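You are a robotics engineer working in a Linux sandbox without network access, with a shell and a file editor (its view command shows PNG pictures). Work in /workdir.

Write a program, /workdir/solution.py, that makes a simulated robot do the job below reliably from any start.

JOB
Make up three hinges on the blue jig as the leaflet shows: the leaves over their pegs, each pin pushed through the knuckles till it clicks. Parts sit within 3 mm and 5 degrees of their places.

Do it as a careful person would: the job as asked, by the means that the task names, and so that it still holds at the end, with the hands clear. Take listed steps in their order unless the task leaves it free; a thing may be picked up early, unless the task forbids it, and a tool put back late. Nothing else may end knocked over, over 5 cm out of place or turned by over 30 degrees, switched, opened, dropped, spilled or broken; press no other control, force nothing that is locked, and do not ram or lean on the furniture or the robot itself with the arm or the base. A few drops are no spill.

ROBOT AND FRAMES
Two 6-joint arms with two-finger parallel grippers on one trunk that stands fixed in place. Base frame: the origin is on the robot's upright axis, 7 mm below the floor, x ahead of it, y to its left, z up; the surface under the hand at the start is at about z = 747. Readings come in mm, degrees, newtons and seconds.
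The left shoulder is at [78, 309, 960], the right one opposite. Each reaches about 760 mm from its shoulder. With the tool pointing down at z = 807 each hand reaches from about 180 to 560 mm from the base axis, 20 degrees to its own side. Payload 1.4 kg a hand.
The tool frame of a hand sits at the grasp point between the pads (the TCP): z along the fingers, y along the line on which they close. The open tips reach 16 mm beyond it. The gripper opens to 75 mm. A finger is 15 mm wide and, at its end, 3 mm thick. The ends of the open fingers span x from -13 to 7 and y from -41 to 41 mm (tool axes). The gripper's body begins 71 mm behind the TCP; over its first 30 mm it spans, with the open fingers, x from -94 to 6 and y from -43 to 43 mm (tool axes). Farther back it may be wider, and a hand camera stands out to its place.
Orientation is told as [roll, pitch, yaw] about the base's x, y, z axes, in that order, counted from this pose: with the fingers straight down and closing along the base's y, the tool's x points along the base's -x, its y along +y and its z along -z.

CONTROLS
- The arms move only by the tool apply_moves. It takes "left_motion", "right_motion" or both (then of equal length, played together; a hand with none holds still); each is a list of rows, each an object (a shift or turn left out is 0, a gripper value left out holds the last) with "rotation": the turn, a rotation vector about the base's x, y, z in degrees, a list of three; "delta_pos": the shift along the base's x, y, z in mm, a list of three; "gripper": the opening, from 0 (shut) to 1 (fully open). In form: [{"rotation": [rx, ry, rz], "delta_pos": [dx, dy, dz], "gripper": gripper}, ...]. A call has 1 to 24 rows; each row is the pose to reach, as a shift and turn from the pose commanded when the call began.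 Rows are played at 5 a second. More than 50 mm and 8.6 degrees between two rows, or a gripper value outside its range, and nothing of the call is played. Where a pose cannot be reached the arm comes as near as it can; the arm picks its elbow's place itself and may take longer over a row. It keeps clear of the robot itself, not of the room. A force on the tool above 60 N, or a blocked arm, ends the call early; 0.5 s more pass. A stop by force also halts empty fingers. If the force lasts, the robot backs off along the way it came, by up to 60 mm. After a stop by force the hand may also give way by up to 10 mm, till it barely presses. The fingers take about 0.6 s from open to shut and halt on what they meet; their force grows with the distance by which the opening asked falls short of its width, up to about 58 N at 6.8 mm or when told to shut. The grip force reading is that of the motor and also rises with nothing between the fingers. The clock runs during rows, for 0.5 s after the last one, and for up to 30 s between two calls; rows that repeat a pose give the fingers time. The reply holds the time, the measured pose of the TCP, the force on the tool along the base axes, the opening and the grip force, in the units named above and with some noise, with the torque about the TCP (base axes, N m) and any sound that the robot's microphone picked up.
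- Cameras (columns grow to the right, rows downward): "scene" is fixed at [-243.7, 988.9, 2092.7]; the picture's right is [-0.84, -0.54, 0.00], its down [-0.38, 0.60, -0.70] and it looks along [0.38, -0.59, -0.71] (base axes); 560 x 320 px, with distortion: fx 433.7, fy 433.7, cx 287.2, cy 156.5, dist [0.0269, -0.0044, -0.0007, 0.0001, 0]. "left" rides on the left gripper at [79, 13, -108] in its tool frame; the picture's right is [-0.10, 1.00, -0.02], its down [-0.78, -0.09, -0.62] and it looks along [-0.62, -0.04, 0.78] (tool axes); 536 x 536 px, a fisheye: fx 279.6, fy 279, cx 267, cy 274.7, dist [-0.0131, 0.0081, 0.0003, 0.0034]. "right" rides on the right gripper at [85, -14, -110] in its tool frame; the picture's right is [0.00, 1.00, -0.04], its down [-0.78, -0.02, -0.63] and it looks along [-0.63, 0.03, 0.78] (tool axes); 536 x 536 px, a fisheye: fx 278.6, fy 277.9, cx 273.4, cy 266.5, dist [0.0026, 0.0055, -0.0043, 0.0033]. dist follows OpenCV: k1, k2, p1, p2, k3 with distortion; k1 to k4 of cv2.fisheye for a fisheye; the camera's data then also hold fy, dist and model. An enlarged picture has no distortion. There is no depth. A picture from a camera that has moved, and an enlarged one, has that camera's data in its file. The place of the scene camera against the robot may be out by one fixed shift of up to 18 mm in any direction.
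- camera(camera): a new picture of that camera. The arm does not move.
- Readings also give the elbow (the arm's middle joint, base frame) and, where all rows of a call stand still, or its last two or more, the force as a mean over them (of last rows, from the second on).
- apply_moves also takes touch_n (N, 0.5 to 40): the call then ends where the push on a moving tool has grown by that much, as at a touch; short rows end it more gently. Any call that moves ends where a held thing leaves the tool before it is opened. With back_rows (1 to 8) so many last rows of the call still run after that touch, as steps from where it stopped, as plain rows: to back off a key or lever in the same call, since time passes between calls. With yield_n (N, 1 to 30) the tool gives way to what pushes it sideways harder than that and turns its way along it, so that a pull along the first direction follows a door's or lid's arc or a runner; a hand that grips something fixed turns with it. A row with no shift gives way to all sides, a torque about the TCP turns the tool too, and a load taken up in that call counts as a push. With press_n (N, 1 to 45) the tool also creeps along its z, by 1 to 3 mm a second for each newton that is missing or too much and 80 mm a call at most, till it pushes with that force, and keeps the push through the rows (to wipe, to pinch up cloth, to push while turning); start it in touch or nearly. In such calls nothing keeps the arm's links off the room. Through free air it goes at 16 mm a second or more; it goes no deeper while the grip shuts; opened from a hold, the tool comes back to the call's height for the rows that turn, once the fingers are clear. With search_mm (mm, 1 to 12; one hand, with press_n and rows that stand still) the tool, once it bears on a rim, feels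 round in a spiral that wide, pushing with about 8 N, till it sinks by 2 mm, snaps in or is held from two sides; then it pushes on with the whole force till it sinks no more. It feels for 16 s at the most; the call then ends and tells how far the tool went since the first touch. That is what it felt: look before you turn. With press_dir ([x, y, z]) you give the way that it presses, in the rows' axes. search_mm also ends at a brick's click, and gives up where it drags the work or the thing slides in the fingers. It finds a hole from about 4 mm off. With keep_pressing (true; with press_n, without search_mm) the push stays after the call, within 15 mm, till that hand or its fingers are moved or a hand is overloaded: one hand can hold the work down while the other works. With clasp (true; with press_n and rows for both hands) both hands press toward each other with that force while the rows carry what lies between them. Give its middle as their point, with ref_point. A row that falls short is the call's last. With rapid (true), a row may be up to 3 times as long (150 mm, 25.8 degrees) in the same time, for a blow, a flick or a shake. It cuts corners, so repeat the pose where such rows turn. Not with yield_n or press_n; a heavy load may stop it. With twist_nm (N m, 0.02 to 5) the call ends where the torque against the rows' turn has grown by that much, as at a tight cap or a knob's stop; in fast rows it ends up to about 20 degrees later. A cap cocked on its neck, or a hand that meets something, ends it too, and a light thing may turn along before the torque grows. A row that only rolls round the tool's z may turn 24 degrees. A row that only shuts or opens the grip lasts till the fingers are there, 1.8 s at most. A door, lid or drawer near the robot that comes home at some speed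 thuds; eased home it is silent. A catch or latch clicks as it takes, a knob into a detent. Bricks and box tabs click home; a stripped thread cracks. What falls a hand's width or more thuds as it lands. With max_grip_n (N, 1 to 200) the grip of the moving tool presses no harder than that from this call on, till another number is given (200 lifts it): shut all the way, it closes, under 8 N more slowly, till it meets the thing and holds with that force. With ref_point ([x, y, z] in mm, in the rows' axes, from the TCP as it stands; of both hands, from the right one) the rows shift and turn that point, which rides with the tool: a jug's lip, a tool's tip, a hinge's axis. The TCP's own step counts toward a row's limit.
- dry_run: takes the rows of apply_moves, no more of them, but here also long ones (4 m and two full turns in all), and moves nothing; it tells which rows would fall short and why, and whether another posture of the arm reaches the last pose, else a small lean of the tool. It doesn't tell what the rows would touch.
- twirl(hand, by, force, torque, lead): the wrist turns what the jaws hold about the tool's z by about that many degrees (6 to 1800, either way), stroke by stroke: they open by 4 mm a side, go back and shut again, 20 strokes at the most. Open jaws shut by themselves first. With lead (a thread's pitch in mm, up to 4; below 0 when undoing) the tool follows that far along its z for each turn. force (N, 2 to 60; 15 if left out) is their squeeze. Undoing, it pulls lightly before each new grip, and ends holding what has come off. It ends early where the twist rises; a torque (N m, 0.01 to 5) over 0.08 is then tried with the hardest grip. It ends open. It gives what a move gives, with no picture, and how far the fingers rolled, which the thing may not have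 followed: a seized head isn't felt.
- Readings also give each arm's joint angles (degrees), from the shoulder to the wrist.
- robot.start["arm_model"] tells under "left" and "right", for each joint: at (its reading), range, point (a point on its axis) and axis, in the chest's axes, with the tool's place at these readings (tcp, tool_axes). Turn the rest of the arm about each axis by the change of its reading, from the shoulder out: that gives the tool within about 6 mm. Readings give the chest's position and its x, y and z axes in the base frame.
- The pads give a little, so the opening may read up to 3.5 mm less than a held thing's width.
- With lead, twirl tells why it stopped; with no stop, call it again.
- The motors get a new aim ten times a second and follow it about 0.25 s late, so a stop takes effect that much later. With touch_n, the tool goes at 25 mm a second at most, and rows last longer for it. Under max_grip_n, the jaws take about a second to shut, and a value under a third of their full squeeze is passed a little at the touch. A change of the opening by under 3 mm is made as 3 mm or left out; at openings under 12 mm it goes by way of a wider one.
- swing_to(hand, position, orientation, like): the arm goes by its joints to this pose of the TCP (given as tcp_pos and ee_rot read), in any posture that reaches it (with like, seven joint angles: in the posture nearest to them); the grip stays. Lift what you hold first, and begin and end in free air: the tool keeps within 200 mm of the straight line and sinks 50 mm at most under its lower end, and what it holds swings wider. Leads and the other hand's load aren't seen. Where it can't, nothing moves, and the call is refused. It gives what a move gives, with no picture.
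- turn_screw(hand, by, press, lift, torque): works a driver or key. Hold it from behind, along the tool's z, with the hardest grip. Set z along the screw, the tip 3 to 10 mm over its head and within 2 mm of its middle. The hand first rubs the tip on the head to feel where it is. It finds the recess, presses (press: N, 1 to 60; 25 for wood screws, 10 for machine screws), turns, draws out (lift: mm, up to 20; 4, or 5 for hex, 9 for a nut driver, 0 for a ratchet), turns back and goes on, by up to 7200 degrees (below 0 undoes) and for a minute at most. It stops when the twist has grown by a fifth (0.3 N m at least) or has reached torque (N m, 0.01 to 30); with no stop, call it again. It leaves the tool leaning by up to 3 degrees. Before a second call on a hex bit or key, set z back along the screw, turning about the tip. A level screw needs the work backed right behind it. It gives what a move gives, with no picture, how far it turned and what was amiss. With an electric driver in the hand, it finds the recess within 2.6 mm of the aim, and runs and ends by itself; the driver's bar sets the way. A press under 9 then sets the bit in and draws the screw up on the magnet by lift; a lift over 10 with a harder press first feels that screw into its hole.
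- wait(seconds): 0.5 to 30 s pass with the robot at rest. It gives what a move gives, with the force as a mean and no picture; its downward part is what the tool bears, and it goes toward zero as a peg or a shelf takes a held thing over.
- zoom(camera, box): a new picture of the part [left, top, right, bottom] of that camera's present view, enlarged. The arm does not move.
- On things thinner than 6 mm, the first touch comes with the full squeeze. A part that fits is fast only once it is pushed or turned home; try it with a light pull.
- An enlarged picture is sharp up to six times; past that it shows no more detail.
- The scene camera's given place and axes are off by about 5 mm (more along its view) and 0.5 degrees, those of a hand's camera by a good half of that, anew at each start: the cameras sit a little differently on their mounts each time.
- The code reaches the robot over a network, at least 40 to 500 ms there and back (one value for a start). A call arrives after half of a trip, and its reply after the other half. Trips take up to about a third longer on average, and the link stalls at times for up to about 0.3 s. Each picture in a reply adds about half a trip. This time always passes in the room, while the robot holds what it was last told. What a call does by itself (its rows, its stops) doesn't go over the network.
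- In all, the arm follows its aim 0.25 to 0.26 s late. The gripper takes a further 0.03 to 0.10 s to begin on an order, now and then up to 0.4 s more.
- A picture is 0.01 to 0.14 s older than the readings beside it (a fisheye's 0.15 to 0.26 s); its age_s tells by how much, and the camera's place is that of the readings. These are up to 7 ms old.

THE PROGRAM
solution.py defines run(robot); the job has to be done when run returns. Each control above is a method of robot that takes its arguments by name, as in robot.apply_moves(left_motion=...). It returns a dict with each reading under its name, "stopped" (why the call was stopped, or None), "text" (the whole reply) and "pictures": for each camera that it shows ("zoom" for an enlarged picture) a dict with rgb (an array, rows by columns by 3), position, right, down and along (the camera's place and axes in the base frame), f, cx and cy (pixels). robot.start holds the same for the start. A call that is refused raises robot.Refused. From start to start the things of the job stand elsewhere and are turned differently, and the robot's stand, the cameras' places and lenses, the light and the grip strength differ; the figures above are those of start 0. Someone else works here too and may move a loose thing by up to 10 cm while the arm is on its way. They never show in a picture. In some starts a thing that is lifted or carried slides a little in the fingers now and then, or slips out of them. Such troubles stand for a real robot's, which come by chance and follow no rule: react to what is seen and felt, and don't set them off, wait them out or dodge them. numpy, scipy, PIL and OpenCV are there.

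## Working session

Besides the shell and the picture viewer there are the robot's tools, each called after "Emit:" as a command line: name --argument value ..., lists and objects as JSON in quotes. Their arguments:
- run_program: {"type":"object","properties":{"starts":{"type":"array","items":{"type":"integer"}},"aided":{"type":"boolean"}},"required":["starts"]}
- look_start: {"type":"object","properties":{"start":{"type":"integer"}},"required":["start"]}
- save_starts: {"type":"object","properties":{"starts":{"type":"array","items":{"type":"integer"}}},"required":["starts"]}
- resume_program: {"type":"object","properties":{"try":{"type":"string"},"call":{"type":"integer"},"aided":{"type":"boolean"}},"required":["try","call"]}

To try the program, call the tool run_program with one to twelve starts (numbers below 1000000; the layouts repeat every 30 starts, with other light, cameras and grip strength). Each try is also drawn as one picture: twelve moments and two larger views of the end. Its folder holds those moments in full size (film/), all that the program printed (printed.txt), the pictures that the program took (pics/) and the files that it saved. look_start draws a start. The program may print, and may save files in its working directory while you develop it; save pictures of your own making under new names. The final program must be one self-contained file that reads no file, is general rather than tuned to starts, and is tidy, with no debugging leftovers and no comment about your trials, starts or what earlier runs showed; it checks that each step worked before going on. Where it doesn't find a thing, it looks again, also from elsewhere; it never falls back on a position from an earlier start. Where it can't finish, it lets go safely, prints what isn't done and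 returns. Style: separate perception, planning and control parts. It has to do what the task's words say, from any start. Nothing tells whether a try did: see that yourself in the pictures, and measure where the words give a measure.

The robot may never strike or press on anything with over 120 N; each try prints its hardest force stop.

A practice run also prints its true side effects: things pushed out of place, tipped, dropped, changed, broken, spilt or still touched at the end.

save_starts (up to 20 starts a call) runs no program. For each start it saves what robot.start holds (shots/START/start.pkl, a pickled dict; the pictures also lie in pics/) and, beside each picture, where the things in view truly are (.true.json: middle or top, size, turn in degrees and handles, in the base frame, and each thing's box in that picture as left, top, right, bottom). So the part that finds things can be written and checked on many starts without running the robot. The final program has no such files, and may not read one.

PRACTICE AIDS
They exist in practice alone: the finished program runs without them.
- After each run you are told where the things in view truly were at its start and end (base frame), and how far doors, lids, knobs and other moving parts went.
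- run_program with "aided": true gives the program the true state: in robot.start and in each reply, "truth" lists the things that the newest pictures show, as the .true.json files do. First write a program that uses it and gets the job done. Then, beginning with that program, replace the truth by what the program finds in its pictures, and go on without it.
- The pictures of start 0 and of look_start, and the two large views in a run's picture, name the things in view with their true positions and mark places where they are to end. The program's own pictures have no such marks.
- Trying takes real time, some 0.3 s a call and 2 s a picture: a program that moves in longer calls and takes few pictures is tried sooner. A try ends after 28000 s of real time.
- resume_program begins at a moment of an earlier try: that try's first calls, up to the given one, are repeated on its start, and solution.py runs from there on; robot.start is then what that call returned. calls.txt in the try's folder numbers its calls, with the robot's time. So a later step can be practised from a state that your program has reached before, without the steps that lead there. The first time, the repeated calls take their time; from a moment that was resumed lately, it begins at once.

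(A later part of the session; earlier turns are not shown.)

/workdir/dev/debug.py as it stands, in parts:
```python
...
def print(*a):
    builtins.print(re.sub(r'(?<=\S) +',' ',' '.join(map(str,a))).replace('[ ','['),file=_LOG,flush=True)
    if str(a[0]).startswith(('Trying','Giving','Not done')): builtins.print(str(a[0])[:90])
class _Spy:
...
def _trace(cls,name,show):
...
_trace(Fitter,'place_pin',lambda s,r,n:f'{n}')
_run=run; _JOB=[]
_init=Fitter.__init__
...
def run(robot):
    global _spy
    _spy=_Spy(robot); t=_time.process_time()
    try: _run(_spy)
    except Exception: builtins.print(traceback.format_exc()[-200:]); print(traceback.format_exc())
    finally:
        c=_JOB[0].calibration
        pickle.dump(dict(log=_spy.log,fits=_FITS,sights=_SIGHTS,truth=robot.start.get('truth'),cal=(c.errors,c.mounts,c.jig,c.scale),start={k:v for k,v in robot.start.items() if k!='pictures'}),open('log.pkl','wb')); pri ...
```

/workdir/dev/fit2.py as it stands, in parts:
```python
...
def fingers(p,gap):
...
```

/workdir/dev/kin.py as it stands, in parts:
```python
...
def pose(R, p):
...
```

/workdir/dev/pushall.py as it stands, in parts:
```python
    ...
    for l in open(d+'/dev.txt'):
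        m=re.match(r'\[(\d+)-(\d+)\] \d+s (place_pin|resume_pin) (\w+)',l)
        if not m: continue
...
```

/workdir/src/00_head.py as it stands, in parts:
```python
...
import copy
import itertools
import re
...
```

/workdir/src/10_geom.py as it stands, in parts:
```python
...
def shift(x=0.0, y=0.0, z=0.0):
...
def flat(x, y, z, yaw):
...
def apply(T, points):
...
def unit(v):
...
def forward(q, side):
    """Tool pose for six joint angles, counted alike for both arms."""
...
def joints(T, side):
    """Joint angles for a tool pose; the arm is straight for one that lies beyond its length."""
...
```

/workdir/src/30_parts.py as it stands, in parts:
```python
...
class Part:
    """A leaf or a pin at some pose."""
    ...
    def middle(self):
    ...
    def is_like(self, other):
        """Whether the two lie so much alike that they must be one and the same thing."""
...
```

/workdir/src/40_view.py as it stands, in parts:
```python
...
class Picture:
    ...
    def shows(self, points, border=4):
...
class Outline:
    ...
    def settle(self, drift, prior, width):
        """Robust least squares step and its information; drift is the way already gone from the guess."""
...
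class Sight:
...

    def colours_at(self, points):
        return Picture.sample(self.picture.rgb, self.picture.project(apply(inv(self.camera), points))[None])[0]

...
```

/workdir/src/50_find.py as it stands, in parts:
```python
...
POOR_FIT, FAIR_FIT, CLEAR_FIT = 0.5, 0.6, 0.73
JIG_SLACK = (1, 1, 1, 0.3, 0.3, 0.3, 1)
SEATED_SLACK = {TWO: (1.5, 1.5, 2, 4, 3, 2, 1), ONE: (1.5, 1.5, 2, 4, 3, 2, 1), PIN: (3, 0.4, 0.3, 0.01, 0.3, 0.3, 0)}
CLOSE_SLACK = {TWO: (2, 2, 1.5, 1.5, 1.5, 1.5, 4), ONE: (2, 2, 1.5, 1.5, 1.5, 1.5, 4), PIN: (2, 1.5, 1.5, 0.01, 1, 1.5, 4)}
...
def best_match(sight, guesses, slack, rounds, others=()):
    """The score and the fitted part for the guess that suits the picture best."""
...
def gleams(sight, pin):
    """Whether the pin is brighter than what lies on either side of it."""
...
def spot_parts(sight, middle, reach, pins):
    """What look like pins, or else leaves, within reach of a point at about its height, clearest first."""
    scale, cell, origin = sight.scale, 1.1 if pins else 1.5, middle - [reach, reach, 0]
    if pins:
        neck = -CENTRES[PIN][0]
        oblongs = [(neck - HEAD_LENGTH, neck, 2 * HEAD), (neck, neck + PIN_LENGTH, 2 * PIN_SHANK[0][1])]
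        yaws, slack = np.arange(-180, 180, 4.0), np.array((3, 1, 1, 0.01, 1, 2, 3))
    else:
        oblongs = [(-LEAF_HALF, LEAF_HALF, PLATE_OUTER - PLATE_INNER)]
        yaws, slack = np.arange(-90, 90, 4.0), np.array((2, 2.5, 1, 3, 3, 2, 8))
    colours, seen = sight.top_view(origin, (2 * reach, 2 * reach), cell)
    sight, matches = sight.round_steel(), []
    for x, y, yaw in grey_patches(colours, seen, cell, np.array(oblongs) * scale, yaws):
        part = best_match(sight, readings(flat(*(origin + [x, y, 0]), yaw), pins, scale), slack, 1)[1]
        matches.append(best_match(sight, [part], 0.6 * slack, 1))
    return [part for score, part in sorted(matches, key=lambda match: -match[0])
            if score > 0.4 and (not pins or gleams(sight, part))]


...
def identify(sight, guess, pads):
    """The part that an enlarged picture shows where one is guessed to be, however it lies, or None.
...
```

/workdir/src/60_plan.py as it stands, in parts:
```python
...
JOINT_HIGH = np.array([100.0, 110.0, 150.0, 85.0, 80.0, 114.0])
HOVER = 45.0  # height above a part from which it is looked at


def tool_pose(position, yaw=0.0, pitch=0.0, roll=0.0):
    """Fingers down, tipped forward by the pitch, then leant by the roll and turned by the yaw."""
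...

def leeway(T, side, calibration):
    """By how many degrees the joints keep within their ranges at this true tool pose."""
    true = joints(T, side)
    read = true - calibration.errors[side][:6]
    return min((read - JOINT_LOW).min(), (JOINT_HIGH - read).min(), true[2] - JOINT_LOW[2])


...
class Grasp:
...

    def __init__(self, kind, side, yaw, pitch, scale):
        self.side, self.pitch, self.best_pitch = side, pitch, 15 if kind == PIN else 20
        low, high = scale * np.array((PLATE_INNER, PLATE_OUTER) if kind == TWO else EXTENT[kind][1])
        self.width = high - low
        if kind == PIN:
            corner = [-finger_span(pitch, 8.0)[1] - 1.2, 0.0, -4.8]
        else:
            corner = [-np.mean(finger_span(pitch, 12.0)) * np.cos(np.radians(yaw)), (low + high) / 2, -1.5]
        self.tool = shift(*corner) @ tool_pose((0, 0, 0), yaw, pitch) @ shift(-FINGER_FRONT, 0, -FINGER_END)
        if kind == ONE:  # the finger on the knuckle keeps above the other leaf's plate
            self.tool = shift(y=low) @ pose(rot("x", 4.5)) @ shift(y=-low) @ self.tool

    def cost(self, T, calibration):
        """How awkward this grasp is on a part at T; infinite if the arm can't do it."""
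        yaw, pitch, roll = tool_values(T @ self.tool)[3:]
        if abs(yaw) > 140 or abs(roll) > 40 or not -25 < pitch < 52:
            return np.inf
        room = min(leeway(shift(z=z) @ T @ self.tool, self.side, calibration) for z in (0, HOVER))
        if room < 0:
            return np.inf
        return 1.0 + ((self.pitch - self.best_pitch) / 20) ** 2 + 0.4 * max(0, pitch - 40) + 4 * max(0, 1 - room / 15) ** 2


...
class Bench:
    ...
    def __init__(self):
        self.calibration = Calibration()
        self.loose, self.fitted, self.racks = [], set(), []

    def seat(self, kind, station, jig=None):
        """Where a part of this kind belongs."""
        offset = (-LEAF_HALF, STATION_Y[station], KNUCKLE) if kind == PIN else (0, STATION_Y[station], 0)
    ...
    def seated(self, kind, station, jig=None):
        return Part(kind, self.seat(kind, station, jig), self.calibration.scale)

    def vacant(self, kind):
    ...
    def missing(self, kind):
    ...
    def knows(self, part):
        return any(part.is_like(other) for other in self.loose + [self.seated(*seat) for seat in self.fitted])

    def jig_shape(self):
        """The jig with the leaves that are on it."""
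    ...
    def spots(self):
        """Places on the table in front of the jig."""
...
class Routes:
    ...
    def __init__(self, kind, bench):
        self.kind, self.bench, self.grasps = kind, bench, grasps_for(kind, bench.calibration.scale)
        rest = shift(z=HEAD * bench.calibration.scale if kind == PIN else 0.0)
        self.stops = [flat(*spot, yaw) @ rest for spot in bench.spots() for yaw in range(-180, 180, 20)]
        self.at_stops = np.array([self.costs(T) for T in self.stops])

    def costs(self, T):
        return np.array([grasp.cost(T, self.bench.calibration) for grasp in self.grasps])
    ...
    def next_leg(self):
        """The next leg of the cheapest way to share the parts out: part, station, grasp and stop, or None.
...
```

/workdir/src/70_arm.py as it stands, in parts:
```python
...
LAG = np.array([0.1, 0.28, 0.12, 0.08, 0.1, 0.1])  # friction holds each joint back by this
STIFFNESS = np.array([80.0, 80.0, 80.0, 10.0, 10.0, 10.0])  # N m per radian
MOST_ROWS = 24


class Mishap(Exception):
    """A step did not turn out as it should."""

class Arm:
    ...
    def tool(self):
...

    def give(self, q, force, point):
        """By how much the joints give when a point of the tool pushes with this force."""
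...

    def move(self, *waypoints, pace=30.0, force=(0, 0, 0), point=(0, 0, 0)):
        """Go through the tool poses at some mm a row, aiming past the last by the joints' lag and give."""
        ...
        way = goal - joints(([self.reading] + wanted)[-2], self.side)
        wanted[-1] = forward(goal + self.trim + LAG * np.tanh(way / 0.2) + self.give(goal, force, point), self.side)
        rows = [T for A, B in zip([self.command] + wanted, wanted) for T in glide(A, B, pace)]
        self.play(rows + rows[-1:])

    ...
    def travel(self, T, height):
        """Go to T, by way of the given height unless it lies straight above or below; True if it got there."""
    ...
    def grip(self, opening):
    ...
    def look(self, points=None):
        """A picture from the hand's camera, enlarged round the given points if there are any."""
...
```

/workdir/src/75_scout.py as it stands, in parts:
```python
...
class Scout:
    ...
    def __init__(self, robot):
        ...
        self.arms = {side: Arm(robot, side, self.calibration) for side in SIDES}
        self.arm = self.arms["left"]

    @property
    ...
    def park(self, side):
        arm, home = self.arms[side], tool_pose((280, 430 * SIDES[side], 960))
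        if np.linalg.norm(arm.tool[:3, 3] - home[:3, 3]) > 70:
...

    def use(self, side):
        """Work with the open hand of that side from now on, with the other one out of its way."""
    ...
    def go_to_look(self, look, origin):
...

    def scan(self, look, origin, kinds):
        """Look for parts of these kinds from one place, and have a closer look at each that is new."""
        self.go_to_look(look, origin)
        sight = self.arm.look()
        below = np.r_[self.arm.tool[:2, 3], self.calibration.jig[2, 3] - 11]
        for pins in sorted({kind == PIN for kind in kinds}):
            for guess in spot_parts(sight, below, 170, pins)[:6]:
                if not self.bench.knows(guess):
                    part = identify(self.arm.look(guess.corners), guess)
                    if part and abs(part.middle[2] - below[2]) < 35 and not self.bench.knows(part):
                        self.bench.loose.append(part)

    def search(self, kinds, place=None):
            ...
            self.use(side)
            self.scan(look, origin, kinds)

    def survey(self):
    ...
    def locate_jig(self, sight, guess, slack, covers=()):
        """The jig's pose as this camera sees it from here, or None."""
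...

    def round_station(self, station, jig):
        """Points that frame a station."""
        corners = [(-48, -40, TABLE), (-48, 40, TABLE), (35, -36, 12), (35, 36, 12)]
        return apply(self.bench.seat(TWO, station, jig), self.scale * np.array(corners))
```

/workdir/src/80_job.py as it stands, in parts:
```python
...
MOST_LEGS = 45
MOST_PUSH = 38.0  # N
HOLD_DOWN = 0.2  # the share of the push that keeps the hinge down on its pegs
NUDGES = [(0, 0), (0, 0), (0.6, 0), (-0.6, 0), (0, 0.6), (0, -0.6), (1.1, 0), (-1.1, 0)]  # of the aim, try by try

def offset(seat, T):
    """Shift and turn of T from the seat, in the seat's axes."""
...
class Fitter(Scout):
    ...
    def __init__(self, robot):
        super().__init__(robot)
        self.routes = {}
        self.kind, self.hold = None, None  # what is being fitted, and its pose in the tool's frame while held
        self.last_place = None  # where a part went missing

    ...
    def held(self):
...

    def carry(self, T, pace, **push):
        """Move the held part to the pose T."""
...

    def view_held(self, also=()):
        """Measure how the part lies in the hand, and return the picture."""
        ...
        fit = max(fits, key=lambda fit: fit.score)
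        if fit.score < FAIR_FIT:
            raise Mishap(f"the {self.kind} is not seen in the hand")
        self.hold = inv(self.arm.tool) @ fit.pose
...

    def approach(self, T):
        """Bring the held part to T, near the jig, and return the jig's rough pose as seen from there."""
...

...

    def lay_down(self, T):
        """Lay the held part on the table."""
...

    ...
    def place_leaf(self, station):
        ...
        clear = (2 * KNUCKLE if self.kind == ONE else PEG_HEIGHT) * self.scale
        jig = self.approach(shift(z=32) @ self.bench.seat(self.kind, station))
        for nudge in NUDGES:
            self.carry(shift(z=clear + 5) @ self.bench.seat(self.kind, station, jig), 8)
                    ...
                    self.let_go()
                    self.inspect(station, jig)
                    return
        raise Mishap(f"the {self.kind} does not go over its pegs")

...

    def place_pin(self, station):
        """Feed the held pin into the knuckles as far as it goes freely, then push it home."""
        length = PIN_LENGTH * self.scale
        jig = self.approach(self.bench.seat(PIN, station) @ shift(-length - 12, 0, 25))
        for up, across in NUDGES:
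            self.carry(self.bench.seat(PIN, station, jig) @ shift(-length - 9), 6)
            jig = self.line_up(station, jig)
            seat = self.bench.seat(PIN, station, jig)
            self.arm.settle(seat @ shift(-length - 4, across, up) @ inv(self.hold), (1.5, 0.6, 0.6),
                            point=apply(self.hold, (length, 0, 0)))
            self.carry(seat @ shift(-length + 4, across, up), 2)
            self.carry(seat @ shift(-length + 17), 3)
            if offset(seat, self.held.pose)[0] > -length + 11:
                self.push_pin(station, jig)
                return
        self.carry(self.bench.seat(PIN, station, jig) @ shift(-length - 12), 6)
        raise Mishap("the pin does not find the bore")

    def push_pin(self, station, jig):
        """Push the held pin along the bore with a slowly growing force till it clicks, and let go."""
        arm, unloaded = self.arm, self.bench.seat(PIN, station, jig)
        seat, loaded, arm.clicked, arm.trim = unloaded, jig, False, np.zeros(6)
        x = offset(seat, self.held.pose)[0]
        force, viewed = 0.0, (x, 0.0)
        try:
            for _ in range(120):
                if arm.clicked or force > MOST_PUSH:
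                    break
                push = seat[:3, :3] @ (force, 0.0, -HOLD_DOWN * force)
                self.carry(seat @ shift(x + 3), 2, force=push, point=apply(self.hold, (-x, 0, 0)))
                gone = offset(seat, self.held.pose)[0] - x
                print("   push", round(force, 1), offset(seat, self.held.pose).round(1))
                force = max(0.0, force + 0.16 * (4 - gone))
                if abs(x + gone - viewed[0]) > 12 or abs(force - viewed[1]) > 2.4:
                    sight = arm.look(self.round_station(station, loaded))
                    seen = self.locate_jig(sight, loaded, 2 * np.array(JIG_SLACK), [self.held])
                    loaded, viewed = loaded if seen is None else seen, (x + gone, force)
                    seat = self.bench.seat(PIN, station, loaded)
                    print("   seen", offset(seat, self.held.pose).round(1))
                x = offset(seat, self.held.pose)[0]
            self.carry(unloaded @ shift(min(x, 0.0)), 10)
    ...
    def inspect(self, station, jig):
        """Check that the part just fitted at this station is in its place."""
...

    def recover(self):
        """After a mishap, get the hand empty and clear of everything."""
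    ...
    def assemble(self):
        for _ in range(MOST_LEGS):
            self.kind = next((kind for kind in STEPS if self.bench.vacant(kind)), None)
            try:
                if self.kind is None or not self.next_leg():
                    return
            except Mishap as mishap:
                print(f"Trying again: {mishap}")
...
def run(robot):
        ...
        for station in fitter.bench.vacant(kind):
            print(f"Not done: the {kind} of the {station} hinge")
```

```bash
cd /workdir && python3 - <<'E'
def edit(p,*pairs):
    s=open(p).read()
    for a,b in pairs:
        assert s.count(a)==1,(p,a,s.count(a)); s=s.replace(a,b)
    open(p,'w').write(s)
def between(p,a,b,new):
    s=open(p).read(); i=s.index(a); j=s.index(b,i) if b else len(s); open(p,'w').write(s[:i]+new+s[j:])
open('tools/ed.py','w').write('''def edit(p,*pairs):
    s=open(p).read()
    for a,b in pairs:
        assert s.count(a)==1,(p,a,s.count(a)); s=s.replace(a,b)
    open(p,'w').write(s)
def between(p,a,b,new):
    s=open(p).read(); i=s.index(a); j=s.index(b,i) if b else len(s); open(p,'w').write(s[:i]+new+s[j:])
''')
P='src/60_plan.py'
edit(P,('''HOVER = 45.0  # height above a part from which it is looked at
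''','''STIFFNESS = np.array([80.0, 80.0, 80.0, 10.0, 10.0, 10.0])  # N m per radian
MOST_GIVE = 26.0  # degrees by which a joint may be loaded before the arm counts as blocked
HOVER = 45.0  # height above a part from which it is looked at
PUSH = np.array([1.0, 0.0, -0.13])  # along the pin, and a little down to keep the hinge on its pegs
MOST_PUSH = 40.0  # N
'''),
('''def leeway(''','''def lifted(T, height):
    """The tool pose drawn back upward, along the faces of the fingers."""
    return shift(*height * unit([0, 0, 1] - T[2, 1] * T[:3, 1])) @ T


def give(q, side, force, point):
    """By how many degrees the joints give when a point of the tool pushes with this force."""
    here = apply(forward(q, side), point)
    levers = [(apply(forward(q + step, side), point) - here) / np.radians(0.1) for step in 0.1 * np.eye(6)]
    return np.degrees(np.dot(levers, force) / 1000 / STIFFNESS)


def strength(T, side, seat):
    """How hard a hand at the tool pose T can push a pin into this seat."""
    return min(MOST_PUSH, MOST_GIVE / np.abs(give(joints(T, side), side, seat[:3, :3] @ PUSH, (0, 0, 8))).max())


def leeway('''),
('''    def __init__(self, kind, side, yaw, pitch, scale):
        self.side, self.pitch, self.best_pitch = side, pitch, 15 if kind == PIN else 20
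''','''    def __init__(self, kind, side, yaw, pitch, scale):
        self.side, self.pitch, self.best_pitch, self.failures = side, pitch, 15 if kind == PIN else 20, 0
'''),
('''        return 1.0 + ((self.pitch - self.best_pitch) / 20) ** 2 + 0.4 * max(0, pitch - 40) + 4 * max(0, 1 - room / 15) ** 2
''','''        return (1.0 + self.failures + ((self.pitch - self.best_pitch) / 20) ** 2 + 0.4 * max(0, pitch - 40)
                + 4 * max(0, 1 - room / 15) ** 2)


class DrivingGrasp(Grasp):
    """A deep, flat grasp on the head of a pin that sticks out of its hinge.  It spares the wrist."""

    def __init__(self, side, pitch, roll, scale):
        super().__init__(PIN, side, 0, pitch, scale)
        self.roll = roll
        self.tool = tool_pose((-2.5, 0, -0.5), 0, pitch, roll) @ shift(-FINGER_BACK, 0, -FINGER_END)

    def cost(self, T, calibration):
        poses = [shift(z=z) @ T @ shift(x) @ self.tool for x, z in ((0, 0), (-40, 0), (-40, HOVER))]
        room = min(leeway(tool, self.side, calibration) for tool in poses)
        weakness = MOST_PUSH - min(strength(tool, self.side, T) for tool in poses[:2])
        return (4 * self.failures + weakness + 0.5 * self.pitch + 0.15 * abs(self.roll)
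                + 8 * max(0, 1 - room / 15) ** 2 + 1000 * (room < 0))
'''),
('''        self.loose, self.fitted, self.racks = [], set(), []
''','''        self.loose, self.fitted, self.racks = [], set(), []
        self.proud = {}  # by how much the pin of a station still sticks out
        self.mirages = []  # what looked like parts but proved to be none
'''),
('''        return Part(kind, self.seat(kind, station, jig), self.calibration.scale)
''','''        out = self.proud.get(station, 0.0) if kind == PIN else 0.0
        return Part(kind, self.seat(kind, station, jig) @ shift(-out), self.calibration.scale)

    def leaves(self, station, jig):
        return [self.seated(kind, station, jig) for kind in (TWO, ONE) if (kind, station) in self.fitted]
'''),
('''        return any(part.is_like(other) for other in self.loose + [self.seated(*seat) for seat in self.fitted])
''','''        return (any(part.is_like(other) for other in self.loose + [self.seated(*seat) for seat in self.fitted])
                or sum(part.is_like(other) for other in self.mirages) > 2)
'''),
('''        self.stops = [flat(*spot, yaw) @ rest for spot in bench.spots() for yaw in range(-180, 180, 20)]
''','''        stops = [flat(*spot, yaw) @ rest for spot in bench.spots() for yaw in range(-180, 180, 20)]
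        to_jig, scale = inv(bench.calibration.jig), bench.calibration.scale
        self.stops = [T for T in stops if Part(kind, to_jig @ T, scale).corners[:, 0].max() < -62]
'''))
A='src/70_arm.py'
between(A,'    def give(','    def move(','')
edit(A,('STIFFNESS = np.array([80.0, 80.0, 80.0, 10.0, 10.0, 10.0])  # N m per radian\n',''),
('''        wanted[-1] = forward(goal + self.trim + LAG * np.tanh(way / 0.2) + self.give(goal, force, point), self.side)
''','''        beyond = self.trim + LAG * np.tanh(way / 0.2) + give(goal, self.side, force, point)
        wanted[-1] = forward(goal + beyond, self.side)
'''))
S='src/75_scout.py'
edit(S,('tool_pose((280, 430 * SIDES[side], 960))','tool_pose((250, 480 * SIDES[side], 960))'),
('''        self.arm = self.arms["left"]
''','''        self.arm, self.random = self.arms["left"], np.random.default_rng(0)
'''),
('''    def scan(self, look, origin, kinds):
        """Look for parts of these kinds from one place, and have a closer look at each that is new."""
        self.go_to_look(look, origin)
        sight = self.arm.look()
        below = np.r_[self.arm.tool[:2, 3], self.calibration.jig[2, 3] - 11]
        for pins in sorted({kind == PIN for kind in kinds}):
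            for guess in spot_parts(sight, below, 170, pins)[:6]:
                if not self.bench.knows(guess):
                    part = identify(self.arm.look(guess.corners), guess)
                    if part and abs(part.middle[2] - below[2]) < 35 and not self.bench.knows(part):
''','''    def scan(self, kinds):
        """Look for parts of these kinds from here, and have a closer look at each that is new."""
        sight, pads = self.arm.look(), self.calibration.jig[2, 3]
        for pins in sorted({kind == PIN for kind in kinds}):
            for guess in spot_parts(sight, np.r_[self.arm.tool[:2, 3], pads - 11], 170, pins)[:6]:
                if not self.bench.knows(guess) and any(self.bench.missing(k) for k in kinds if (k == PIN) == pins):
                    part = identify(self.arm.look(guess.corners), guess, pads)
                    if part and not self.bench.knows(part):
'''),
('''            self.scan(look, origin, kinds)
''','''            self.go_to_look(look, origin @ shift(*self.random.uniform(-8, 8, 3)))  # never twice the same view
            self.scan(kinds)
'''),
('''    def round_station(self, station, jig):
        """Points that frame a station."""
        corners = [(-48, -40, TABLE), (-48, 40, TABLE), (35, -36, 12), (35, 36, 12)]
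''','''    def round_station(self, station, jig, half_width=40):
        """Points that frame a station."""
        corners = [(x, y, z) for x, z in ((-48, TABLE), (35, 12)) for y in (-half_width, half_width)]
'''))
edit('src/50_find.py',('''            if score > 0.4 and (not pins or gleams(sight, part))]''','''            if score > 0.38 and (not pins or gleams(sight, part) and sight.shows_well(part.corners))]'''))
edit('src/40_view.py',('''    def colours_at(''','''    def shows_well(self, points):
        return self.picture.shows(apply(inv(self.camera), points), border=30).all()

    def colours_at('''))
J='src/80_job.py'
edit(J,('''MOST_PUSH = 38.0  # N
HOLD_DOWN = 0.2  # the share of the push that keeps the hinge down on its pegs
''','''MOST_DRIVES = 4  # fresh grasps on a pin that sticks
'''),
('''        if fit.score < FAIR_FIT:
            raise Mishap(f"the {self.kind} is not seen''','''        if fit.score < POOR_FIT:
            raise Mishap(f"the {self.kind} is not seen'''))
between(J,'    def approach(','    def lay_down(','''    def approach(self, T, covers):
        """Bring the tool to T, near the jig, and return the jig's rough pose as seen from there."""
        self.travel(T)
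        jig = self.locate_jig(self.arm.look(), self.calibration.jig, (3, 4, 3, 0.7, 0.7, 0.7, 0), covers)
        return self.calibration.jig if jig is None else jig

    def view_jig(self, station, jig):
        """The jig's pose, from a picture that reaches past both fingers."""
        seen = self.locate_jig(self.arm.look(self.round_station(station, jig, 120)), jig, JIG_SLACK, [self.held])
        if seen is None:
            raise Mishap("the jig does not look as it should")
        return seen

    def line_up(self, station, jig):
        """Measure both the held part and the jig from here, and return the jig's pose."""
        sight = self.view_held(self.round_station(station, jig))
        jig = self.view_jig(station, jig)
        fit = sight.fit(self.bench.jig_shape(), jig, FINE_SLACK, [self.held])
        print("   fine", round(fit.score, 2), offset(self.bench.seat(self.kind, station, jig), self.bench.seat(self.kind, station, fit.pose)).round(2))
        return fit.pose if fit.score > FAIR_FIT else jig

    # ----- taking up and laying down

    def take_hold(self, part, grasp, covers=()):
        """From above the part, close the fingers on it."""
        arm = self.arm
        arm.opening = grasp.width + 9
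        for rise in (0.0, 1.2, -1.0, 2.0):
            arm.move(lifted(part.pose @ grasp.tool, 15), pace=12)
            arm.settle(lifted(part.pose @ grasp.tool, 15), (1.5, 1.5, 2), tries=3)
            fit = arm.look(part.corners).fit(SHAPES[part.kind], part.pose, CLOSE_SLACK[part.kind], covers, rounds=3)
            if fit.score < POOR_FIT:
                raise Mishap(f"the {part.kind} has moved")
            part.pose = pose(part.pose[:3, :3], fit.pose[:3, 3]) if covers else fit.pose
            T = lifted(part.pose @ grasp.tool, rise)
            arm.move(T, pace=5)
            arm.settle(T, (1.5, 1.5, 0.6), tries=5)
            arm.grip(0.0)
            if abs(arm.gap - grasp.width + 1.3) < 1.8:
                self.hold = inv(arm.tool) @ part.pose
                return
            arm.grip(max(arm.gap, grasp.width) + 9)
        grasp.failures += 1
        raise Mishap(f"the fingers do not close on the {part.kind}")

    def pick(self, part, grasp):
        self.use(grasp.side)
        self.bench.loose.remove(part)
        self.travel(shift(z=HOVER) @ part.pose @ grasp.tool)
        seen = identify(self.arm.look(part.corners), part, self.calibration.jig[2, 3])
        if not seen or not seen.is_like(part):
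            self.bench.mirages.append(part)
            self.scan([part.kind])
            raise Mishap(f"the {part.kind} does not lie where it was seen")
        self.take_hold(seen, grasp)
        self.arm.move(shift(z=25) @ self.arm.tool, pace=8)
        self.view_held()

    def let_go(self):
        self.hold = None
        self.arm.grip(min(FULL_GAP, max(self.arm.gap, 8) + 9))
        self.arm.move(lifted(self.arm.tool, HOVER - 10), pace=10)

''')
edit(J,('''        jig = self.approach(shift(z=32) @ self.bench.seat(self.kind, station))
''','''        jig = self.bring(shift(z=32) @ self.bench.seat(self.kind, station))
'''),('''    def view_jig(''','''    def bring(self, T):
        """Approach with the held part, to the pose T."""
        return self.approach(T @ inv(self.hold), [Part(self.kind, T, self.scale)])

    def view_jig('''),('''                    self.inspect(station, jig)
''','''                    self.inspect_leaf(station, jig)
'''))
between(J,'    def place_pin(','    def recover(','''    def place_pin(self, station):
        """Feed the held pin into the knuckles as far as it goes freely, then push it on."""
        length = PIN_LENGTH * self.scale
        jig = self.bring(self.bench.seat(PIN, station) @ shift(-length - 14, 0, 25))
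        for up, across in NUDGES:
            self.carry(self.bench.seat(PIN, station, jig) @ shift(-length - 10), 6)
            jig = self.line_up(station, jig)
            seat = self.bench.seat(PIN, station, jig)
            self.arm.settle(seat @ shift(-length - 4, across, up) @ inv(self.hold), (1.5, 0.6, 0.6),
                            point=apply(self.hold, (length, 0, 0)))
            self.carry(seat @ shift(-length + 4, across, up), 2)
            self.carry(seat @ shift(-length + 17), 3)
            loaded = self.view_jig(station, jig)
            tip = offset(self.bench.seat(PIN, station, loaded), self.held.pose @ shift(length))
            print("   entered?", tip.round(1), offset(seat, self.held.pose @ shift(length)).round(1))
            if tip[0] > 7 and np.hypot(*tip[1:3]) < 4.5:
                self.push_pin(station, loaded)
                return
        self.carry(self.bench.seat(PIN, station, jig) @ shift(-length - 12), 6)
        raise Mishap("the pin does not find the bore")

    def push_pin(self, station, jig):
        """Push the held pin along the bore with a slowly growing force, till it clicks or the arm can't push harder."""
        arm, seat = self.arm, self.bench.seat(PIN, station, jig)
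        arm.clicked, arm.trim, force, gap = False, np.zeros(6), 0.0, arm.gap
        x = offset(seat, self.held.pose)[0]
        self.bench.fitted.add((PIN, station))
        self.bench.proud[station] = -x
        try:
            for _ in range(130):
                if arm.clicked or x > 14 or arm.gap < gap - 1.5 or force > strength(arm.tool, arm.side, seat):
                    break
                self.carry(seat @ shift(x + 2), 3, force=force * seat[:3, :3] @ PUSH, point=apply(self.hold, (-6, 0, 0)))
                gone = offset(seat, self.held.pose)[0] - x
                print("   push", round(force, 1), offset(seat, self.held.pose).round(1))
                if _ % 6 == 5: arm.look(self.round_station(station, jig))
                x, force = x + gone, max(0.0, force + 0.18 * (4 - gone))
            self.carry(seat @ shift(min(0.0, x - 2 - force / 5)), 8)
        finally:
            self.let_go()
        self.inspect_pin(station, jig)

    def drive_pin(self, station):
        """Take a stronger hold of a pin that sticks out, and push it on."""
        grasp = min(self.driving_grasps, key=lambda grasp: grasp.cost(self.bench.seat(PIN, station), self.calibration))
        grasp.failures += 1
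        print("   drive", grasp.side, grasp.pitch, grasp.roll)
        self.use(grasp.side)
        jig = self.approach(shift(z=HOVER) @ self.bench.seated(PIN, station).pose @ grasp.tool, [])
        self.inspect_pin(station, jig)
        if station in self.bench.proud:
            self.take_hold(self.bench.seated(PIN, station, jig), grasp, self.bench.leaves(station, jig))
            out = self.bench.seated(PIN, station, np.eye(4)).pose
            self.push_pin(station, self.held.pose @ inv(out))
        grasp.failures -= station not in self.bench.proud

    # ----- checking

    def view_station(self, station, jig):
        """A picture of a station through the open fingers, and the jig's pose in it."""
        self.arm.grip(FULL_GAP)
        expected = self.bench.seated(self.kind, station, jig)
        sight = self.arm.look(np.r_[self.round_station(station, jig, 55), expected.corners])
        seen = self.locate_jig(sight, jig, JIG_SLACK, [expected])
        return sight, jig if seen is None else seen

    def inspect_leaf(self, station, jig):
        """Check that the leaf just fitted at this station is in its place."""
        sight, jig = self.view_station(station, jig)
        seat = self.bench.seat(self.kind, station, jig)
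        fit = sight.fit(SHAPES[self.kind], seat, SEATED_SLACK[self.kind], self.bench.leaves(station, jig), rounds=3)
        print("   seated?", round(fit.score, 2), offset(seat, fit.pose).round(1))
        if fit.score < POOR_FIT or np.abs(offset(seat, fit.pose)).max() > 2.0:
            raise Mishap(f"the {self.kind} of the {station} hinge is not in its place")
        self.bench.fitted.add((self.kind, station))

    def inspect_pin(self, station, jig):
        """See whether the pin of this station is in its bore, and by how much it sticks out."""
        sight, jig = self.view_station(station, jig)
        seat = self.bench.seat(PIN, station, jig)
        guesses = [Part(PIN, seat @ shift(-out), self.scale) for out in range(0, 64, 7)]
        score, pin = best_match(sight, guesses, SEATED_SLACK[PIN], 2, self.bench.leaves(station, jig))
        print("   seated?", round(score, 2), offset(seat, pin.pose).round(1))
        del self.bench.proud[station]
        if score < 0.4 or np.hypot(*offset(seat, pin.pose)[1:3]) > 4:
            self.bench.fitted.remove((PIN, station))
            raise Mishap(f"the pin of the {station} hinge is not in its bore")
        if offset(seat, pin.pose)[0] < (-3.0 if self.arm.clicked else -1.5):
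            self.bench.proud[station] = -offset(seat, pin.pose)[0]

''')
edit(J,('''        self.routes = {}
''','''        self.routes, self.drives = {}, dict.fromkeys(STATION_Y, 0)
'''),('''    def carry(''','''    @functools.cached_property
    def driving_grasps(self):
        return [DrivingGrasp(side, pitch, roll, self.scale)
                for side in SIDES for pitch in range(20, 51, 5) for roll in range(-30, 31, 15)]

    def carry('''),
('''            self.kind = next((kind for kind in STEPS if self.bench.vacant(kind)), None)
            try:
                if self.kind is None or not self.next_leg():
                    return
''','''            self.kind = next((kind for kind in STEPS if self.bench.vacant(kind)), PIN)
            sticking = [station for station in self.bench.proud if self.drives[station] < MOST_DRIVES]
            try:
                if sticking:
                    self.drives[sticking[0]] += 1
                    self.drive_pin(sticking[0])
                elif not self.bench.vacant(self.kind) or not self.next_leg():
                    return
'''),('''            print(f"Not done: the {kind} of the {station} hinge")
''','''            print(f"Not done: the {kind} of the {station} hinge")
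    for station, out in fitter.bench.proud.items():
        print(f"Not done: the pin of the {station} hinge sticks out by {out:.0f} mm")
'''))
edit('src/50_find.py',('''JIG_SLACK = (1, 1, 1, 0.3, 0.3, 0.3, 1)
''','''JIG_SLACK, FINE_SLACK = (1.5, 1.2, 1.2, 0.3, 0.3, 0.3, 0), (0.25, 0.25, 0.25, 0.05, 0.05, 0.05, 0)
'''),('PIN: (3, 0.4, 0.3, 0.01, 0.3, 0.3, 0)','PIN: (3, 0.7, 0.4, 0.01, 0.3, 0.3, 0)'))
edit('src/00_head.py',('import itertools','import functools\nimport itertools'))
edit('dev/debug.py',("""    if str(a[0]).startswith(('Trying','Giving','Not done')): builtins.print(str(a[0])[:90])""","""    if str(a[0]).startswith(('Giving','Not done')): builtins.print(str(a[0])[:90])
    if str(a[0]).startswith('Trying'): _TRIES.append(1)
_TRIES=[]"""),("print('cpu',round(_time.process_time()-t))","print('cpu',round(_time.process_time()-t)); builtins.print('retries',len(_TRIES))"),
("_run=run;","_trace(Fitter,'drive_pin',lambda s,r,n:f'{n}')\n_run=run;"))
edit('dev/pushall.py',('resume_pin','drive_pin'))
E
cat src/00_head.py; tools/build.sh dev/debug.py; sed -i 's/force > strength(arm.tool, arm.side, seat):/force > (strength(arm.tool, arm.side, seat) if self.drives[station] else 8):/' solution.py; python3 -c "exec(open('solution.py').read())"; rm -f dev.txt
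```

```text
"""Make up three hinges on the blue jig: two-knuckle leaves, one-knuckle leaves, then pins.

Lengths are in mm and angles in degrees; poses are 4x4 matrices.  The file has four parts:
geometry (arm and part models), perception, planning and control.
"""
import copy
import functools
import itertools
import re

import cv2
import numpy as np
from scipy.optimize import least_squares
from scipy.spatial import ConvexHull
from scipy.spatial.transform import Rotation
```

Emit:
run_program --starts '[10,3,9,4,5,14]' --aided true

```text
start 10: the program ran to its end; ended at 894 s after 636 calls; force stops 0; side effects: none; picture: runs/015_start10/film.png
truly, at the start (base frame, mm): two-knuckle leaf middle [644.0, -328.0, 756.0], turned -69.0 degrees; one-knuckle leaf middle [641.0, -234.0, 756.0], turned -90.0 degrees; two-knuckle leaf middle [553.0, 258.0, 756.0], turned -87.0 degrees; one-knuckle leaf middle [532.0, 348.0, 756.0], turned -95.0 degrees; two-knuckle leaf middle [553.0, 189.0, 756.0], turned -80.0 degrees; one-knuckle leaf middle [657.0, -392.0, 756.0], turned -80.0 degrees; hinge pin middle [520.0, -274.0, 756.0], turned -80.0 degrees; hinge pin middle [527.0, -316.0, 756.0], turned -80.0 degrees; hinge pin middle [528.0, -351.0, 756.0], turned -78.0 degrees
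truly, at the end (base frame, mm): two-knuckle leaf middle [564.0, -123.0, 768.0], turned -81.0 degrees; one-knuckle leaf middle [569.0, -153.0, 768.0], turned -80.0 degrees; two-knuckle leaf middle [528.0, 76.0, 768.0], turned -80.0 degrees; one-knuckle leaf middle [533.0, 46.0, 768.0], turned -80.0 degrees; two-knuckle leaf middle [546.0, -23.0, 768.0], turned -79.0 degrees; one-knuckle leaf middle [551.0, -54.0, 768.0], turned -80.0 degrees; hinge pin middle [524.0, 60.0, 768.0], turned -80.0 degrees; hinge pin middle [542.0, -40.0, 768.0], turned -79.0 degrees; hinge pin middle [559.0, -139.0, 768.0], turned -81.0 degrees
retries 3

start 3: the program ran to its end; ended at 686 s after 472 calls; force stops 0; side effects: none; picture: runs/015_start3/film.png
truly, at the start (base frame, mm): two-knuckle leaf middle [442.0, 485.0, 755.0], turned -73.0 degrees; one-knuckle leaf middle [576.0, -69.0, 755.0], turned -83.0 degrees; two-knuckle leaf middle [474.0, 430.0, 755.0], turned -79.0 degrees; one-knuckle leaf middle [582.0, -150.0, 755.0], turned -79.0 degrees; two-knuckle leaf middle [487.0, 359.0, 755.0], turned -79.0 degrees; one-knuckle leaf middle [595.0, -221.0, 755.0], turned -79.0 degrees; hinge pin middle [457.0, -105.0, 755.0], turned -79.0 degrees; hinge pin middle [465.0, -146.0, 755.0], turned -79.0 degrees; hinge pin middle [473.0, -189.0, 755.0], turned -79.0 degrees
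truly, at the end (base frame, mm): two-knuckle leaf middle [463.0, 245.0, 767.0], turned -79.0 degrees; one-knuckle leaf middle [469.0, 215.0, 767.0], turned -81.0 degrees; two-knuckle leaf middle [481.0, 147.0, 767.0], turned -79.0 degrees; one-knuckle leaf middle [487.0, 117.0, 767.0], turned -79.0 degrees; two-knuckle leaf middle [499.0, 49.0, 767.0], turned -80.0 degrees; one-knuckle leaf middle [505.0, 19.0, 767.0], turned -80.0 degrees; hinge pin middle [459.0, 228.0, 767.0], turned -79.0 degrees; hinge pin middle [478.0, 131.0, 767.0], turned -79.0 degrees; hinge pin middle [495.0, 33.0, 767.0], turned -80.0 degrees
retries 0

start 9: the program ran to its end; ended at 842 s after 602 calls; force stops 0; side effects: none; picture: runs/015_start9/film.png
truly, at the start (base frame, mm): two-knuckle leaf middle [497.0, 329.0, 764.0], turned -78.0 degrees; one-knuckle leaf middle [534.0, 199.0, 764.0], turned -85.0 degrees; two-knuckle leaf middle [523.0, 260.0, 764.0], turned -83.0 degrees; one-knuckle leaf middle [636.0, -318.0, 764.0], turned -78.0 degrees; two-knuckle leaf middle [645.0, -398.0, 764.0], turned -70.0 degrees; one-knuckle leaf middle [624.0, -236.0, 764.0], turned -91.0 degrees; hinge pin middle [509.0, -273.0, 765.0], turned -78.0 degrees; hinge pin middle [519.0, -318.0, 765.0], turned -78.0 degrees; hinge pin middle [528.0, -361.0, 765.0], turned -78.0 degrees
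truly, at the end (base frame, mm): two-knuckle leaf middle [527.0, -24.0, 777.0], turned -78.0 degrees; one-knuckle leaf middle [511.0, 48.0, 777.0], turned -78.0 degrees; two-knuckle leaf middle [505.0, 79.0, 777.0], turned -78.0 degrees; one-knuckle leaf middle [533.0, -55.0, 777.0], turned -77.0 degrees; two-knuckle leaf middle [549.0, -126.0, 777.0], turned -77.0 degrees; one-knuckle leaf middle [556.0, -157.0, 777.0], turned -78.0 degrees; hinge pin middle [545.0, -143.0, 777.0], turned -77.0 degrees; hinge pin middle [523.0, -41.0, 777.0], turned -78.0 degrees; hinge pin middle [501.0, 62.0, 777.0], turned -78.0 degrees
retries 0

start 4: the program ran to its end; ended at 337 s after 213 calls; force stops 0; side effects: none; picture: runs/015_start4/film.png
truly, at the start (base frame, mm): two-knuckle leaf middle [628.0, 279.0, 766.0], turned -101.0 degrees; one-knuckle leaf middle [512.0, -300.0, 766.0], turned -101.0 degrees; two-knuckle leaf middle [591.0, 207.0, 766.0], turned -85.0 degrees; one-knuckle leaf middle [498.0, -371.0, 766.0], turned -101.0 degrees; two-knuckle leaf middle [595.0, 134.0, 766.0], turned -96.0 degrees; one-knuckle leaf middle [484.0, -441.0, 766.0], turned -101.0 degrees; hinge pin middle [399.0, -283.0, 766.0], turned -101.0 degrees; hinge pin middle [391.0, -324.0, 766.0], turned -101.0 degrees; hinge pin middle [383.0, -364.0, 766.0], turned -101.0 degrees
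truly, at the end (base frame, mm): two-knuckle leaf middle [496.0, -154.0, 777.0], turned -101.0 degrees; one-knuckle leaf middle [510.0, -300.0, 766.0], turned -99.0 degrees; two-knuckle leaf middle [515.0, -58.0, 777.0], turned -101.0 degrees; one-knuckle leaf middle [509.0, -87.0, 777.0], turned -101.0 degrees; two-knuckle leaf middle [534.0, 38.0, 777.0], turned -101.0 degrees; one-knuckle leaf middle [490.0, -183.0, 777.0], turned -101.0 degrees; hinge pin middle [399.0, -283.0, 766.0], turned -101.0 degrees; hinge pin middle [391.0, -324.0, 766.0], turned -101.0 degrees; hinge pin middle [383.0, -364.0, 766.0], turned -101.0 degrees
Not done: the one-knuckle leaf of the left hinge
Not done: the hinge pin of the left hinge
Not done: the hinge pin of the middle hinge
Not done: the hinge pin of the right hinge
retries 1

start 5: the program ran to its end; ended at 540 s after 402 calls; force stops 0; side effects: none; picture: runs/015_start5/film.png
truly, at the start (base frame, mm): two-knuckle leaf middle [419.0, 527.0, 769.0], turned -76.0 degrees; one-knuckle leaf middle [426.0, 457.0, 769.0], turned -67.0 degrees; two-knuckle leaf middle [561.0, -54.0, 769.0], turned -72.0 degrees; one-knuckle leaf middle [574.0, -119.0, 769.0], turned -74.0 degrees; two-knuckle leaf middle [442.0, 388.0, 769.0], turned -76.0 degrees; one-knuckle leaf middle [596.0, -185.0, 769.0], turned -76.0 degrees; hinge pin middle [450.0, -74.0, 770.0], turned -76.0 degrees; hinge pin middle [461.0, -119.0, 770.0], turned -76.0 degrees; hinge pin middle [473.0, -164.0, 770.0], turned -76.0 degrees; hinge leaflet middle [655.0, 252.0, 876.0], turned -77.0 degrees
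truly, at the end (base frame, mm): two-knuckle leaf middle [460.0, 176.0, 783.0], turned -76.0 degrees; one-knuckle leaf middle [442.0, 250.0, 783.0], turned -76.0 degrees; two-knuckle leaf middle [486.0, 71.0, 783.0], turned -76.0 degrees; one-knuckle leaf middle [494.0, 40.0, 783.0], turned -77.0 degrees; two-knuckle leaf middle [434.0, 281.0, 783.0], turned -76.0 degrees; one-knuckle leaf middle [468.0, 145.0, 783.0], turned -76.0 degrees; hinge pin middle [431.0, 264.0, 782.0], turned -76.0 degrees; hinge pin middle [483.0, 54.0, 782.0], turned -76.0 degrees; hinge pin middle [457.0, 158.0, 782.0], turned -76.0 degrees
retries 0

start 14: the program ran to its end; ended at 655 s after 442 calls; force stops 0; side effects: none; picture: runs/015_start14/film.png
truly, at the start (base frame, mm): two-knuckle leaf middle [584.0, 187.0, 757.0], turned -117.0 degrees; one-knuckle leaf middle [450.0, -394.0, 757.0], turned -92.0 degrees; two-knuckle leaf middle [576.0, 97.0, 757.0], turned -103.0 degrees; one-knuckle leaf middle [555.0, 15.0, 757.0], turned 79.0 degrees; two-knuckle leaf middle [437.0, -546.0, 757.0], turned -84.0 degrees; one-knuckle leaf middle [437.0, -460.0, 757.0], turned 86.0 degrees; hinge pin middle [344.0, -386.0, 757.0], turned -103.0 degrees; hinge pin middle [335.0, -427.0, 757.0], turned -103.0 degrees; hinge pin middle [325.0, -467.0, 757.0], turned -103.0 degrees
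truly, at the end (base frame, mm): two-knuckle leaf middle [491.0, -71.0, 768.0], turned -103.0 degrees; one-knuckle leaf middle [439.0, -290.0, 768.0], turned -104.0 degrees; two-knuckle leaf middle [469.0, -166.0, 768.0], turned -103.0 degrees; one-knuckle leaf middle [462.0, -195.0, 768.0], turned -104.0 degrees; two-knuckle leaf middle [446.0, -261.0, 768.0], turned -103.0 degrees; one-knuckle leaf middle [484.0, -100.0, 768.0], turned -103.0 degrees; hinge pin middle [436.0, -274.0, 768.0], turned -103.0 degrees; hinge pin middle [459.0, -179.0, 768.0], turned -103.0 degrees; hinge pin middle [481.0, -84.0, 768.0], turned -103.0 degrees
retries 0
```

```bash
cd /workdir && python3 dev/pushall.py 015 | cut -c1-170; tail -12 runs/015_start4/dev.txt | cut -c1-170; grep -B3 Trying runs/015_start10/dev.txt | cut -c1-150
```

```text
start10 middle r p12 -85:0 -85:0 -57:2 -43:-1 -42:5 -44:-2
start10 middle l p25 -44:2 -44:0 -43:4 -41:9 -41:13 -34:15 -34:16 -33:22 -33:23 SNAP -0:-0
start10 right r p12 -85:0 -85:0 -58:1 -43:2 -42:4 -34:10 -34:-1
start10 right l p18 -34:2 -34:2 -35:5 -35:7 -35:11 -34:13 -34:21 -33:24 -33:25 SNAP -0:-1
start10 left r p22 -85:1 -85:1 -61:2 -43:3 -42:4 -34:9 -35:-2
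start10 left l p21 -35:1 -35:0 -34:4 -34:7 -34:13 -34:15 -33:19 SNAP 0:1
start14 left r p15 -83:2 -83:2 -57:-0 -41:2 -33:5 -32:7 -33:-0
start14 left r p20 -33:-1 -33:1 -33:5 -32:8 -5:7 SNAP 0:0
start14 middle r p11 -82:0 -82:0 -55:2 -41:1 -33:4 -10:3 SNAP 0:-1
start14 right r p9 -81:-0 -81:-0 -54:2 -40:1 -32:3 -22:9 SNAP 0:-1
start3 right r p16 -84:-1 -84:-1 -60:3 -42:2 -34:5 -32:7 SNAP 0:1
start3 left l p22 -82:-1 -82:-1 -57:1 -42:5 -35:3 -33:7 -33:-0
start3 left r p18 -33:2 -33:-1 -34:2 -33:8 -33:12 SNAP -0:11 -0:-3
start3 middle r p25 -82:1 -82:1 -57:1 -42:2 -34:8 -32:9 -33:-1
start3 middle l p22 -33:0 -33:1 -33:2 -33:9 -10:7 SNAP 1:-0
start5 right r p15 -92:-1 -92:-1 -68:3 -51:2 -39:6 -37:9 -7:8 SNAP -0:-0
start5 left l p18 -89:0 -89:0 -62:1 -45:3 -36:5 -16:4 SNAP -0:-1
start5 middle r p30 -90:-0 -90:-0 -63:2 -45:2 -36:5 -21:6 SNAP -0:-2
start9 middle r p14 -89:-2 -89:-2 -75:5 -87:-1 -87:-1 -69:2 -89:-0 -89:-0 -62:2 -45:4 -37:2 -35:7 -36:0
start9 middle l p24 -36:0 -36:-0 -36:4 -36:7 -35:12 SNAP -0:-2
start9 right r p14 -90:0 -90:0 -64:1 -46:2 -37:3 -35:8 -37:1
start9 right l p15 -37:1 -37:1 -36:1 -35:5 -14:6 SNAP -1:-2
start9 left r p19 -88:-0 -88:-0 -63:2 -48:3 -39:2 -36:7 -36:-2
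start9 left l p18 -36:1 -36:0 -37:5 -36:8 -35:10 SNAP -0:-1
[171-178] 284s pick one right p20 at [40 -210 -13 -1 0 0] gap-width -40.9 hold [0.6 -0.4 0.1 -0. -0.1 -0.1] o87 o87
Trying again: stopped in row 6 (right hand): the held thing left the tool; the commanded pose is now the measured one
[181-188] 298s pick one right p20 at [40 -354 -11 -1 0 0] gap-width -1.1 hold [1.1 -0.6 1.1 -0.9 -0.3 0.1] o87 o85 o86
   fine 0.24 [0.14 0.05 0.01 0. 0. 0.01]
   fine 0.77 [0.24 0.05 -0.89 0.02 0. -0.03]
   seated? 0.71 [-0.1 -0.1 0.4 0.1 0.3 0.1]
[189-212] 331s place_leaf one right j67 o81 j66 j24 o82 j67 j77 j81 o71
Not done: the one-knuckle leaf of the left hinge
Not done: the hinge pin of the left hinge
Not done: the hinge pin of the middle hinge
Not done: the hinge pin of the right hinge
cpu 46
[125-134] 198s pick two left p30 at [45 205 -11 0 1 -1] gap-width -1.0 hold [-0.3 0. 0.2 0. -0. -0.1] t85 t83 t82
      [135] ['stopped in row 7 (left hand): the held thing left the tool; the commanded pose is now the measured one']
[135-135] 201s place_leaf two middle 
Trying again: stopped in row 7 (left hand): the held thing left the tool; the commanded pose is now the measured one
--
[221-229] 328s pick one right p35 at [44 -350 -10 0 0 0] gap-width -0.8 hold [0.8 -0.4 0.5 -0.2 -0.1 0.3] o89 o92 o88
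      [230] ['stopped in row 9 (right hand): the held thing left the tool; the commanded pose is now the measured one']
[230-230] 332s place_leaf one middle 
Trying again: stopped in row 9 (right hand): the held thing left the tool; the commanded pose is now the measured one
[234-235] 337s scan right one[29 -232 -8 15 0 1] o82
[236-254] 360s pick one right p30 at [29 -232 -8 15 0 1] gap-width 8.5 hold None o84 o84 o11
Trying again: the one-knuckle leaf has moved
```

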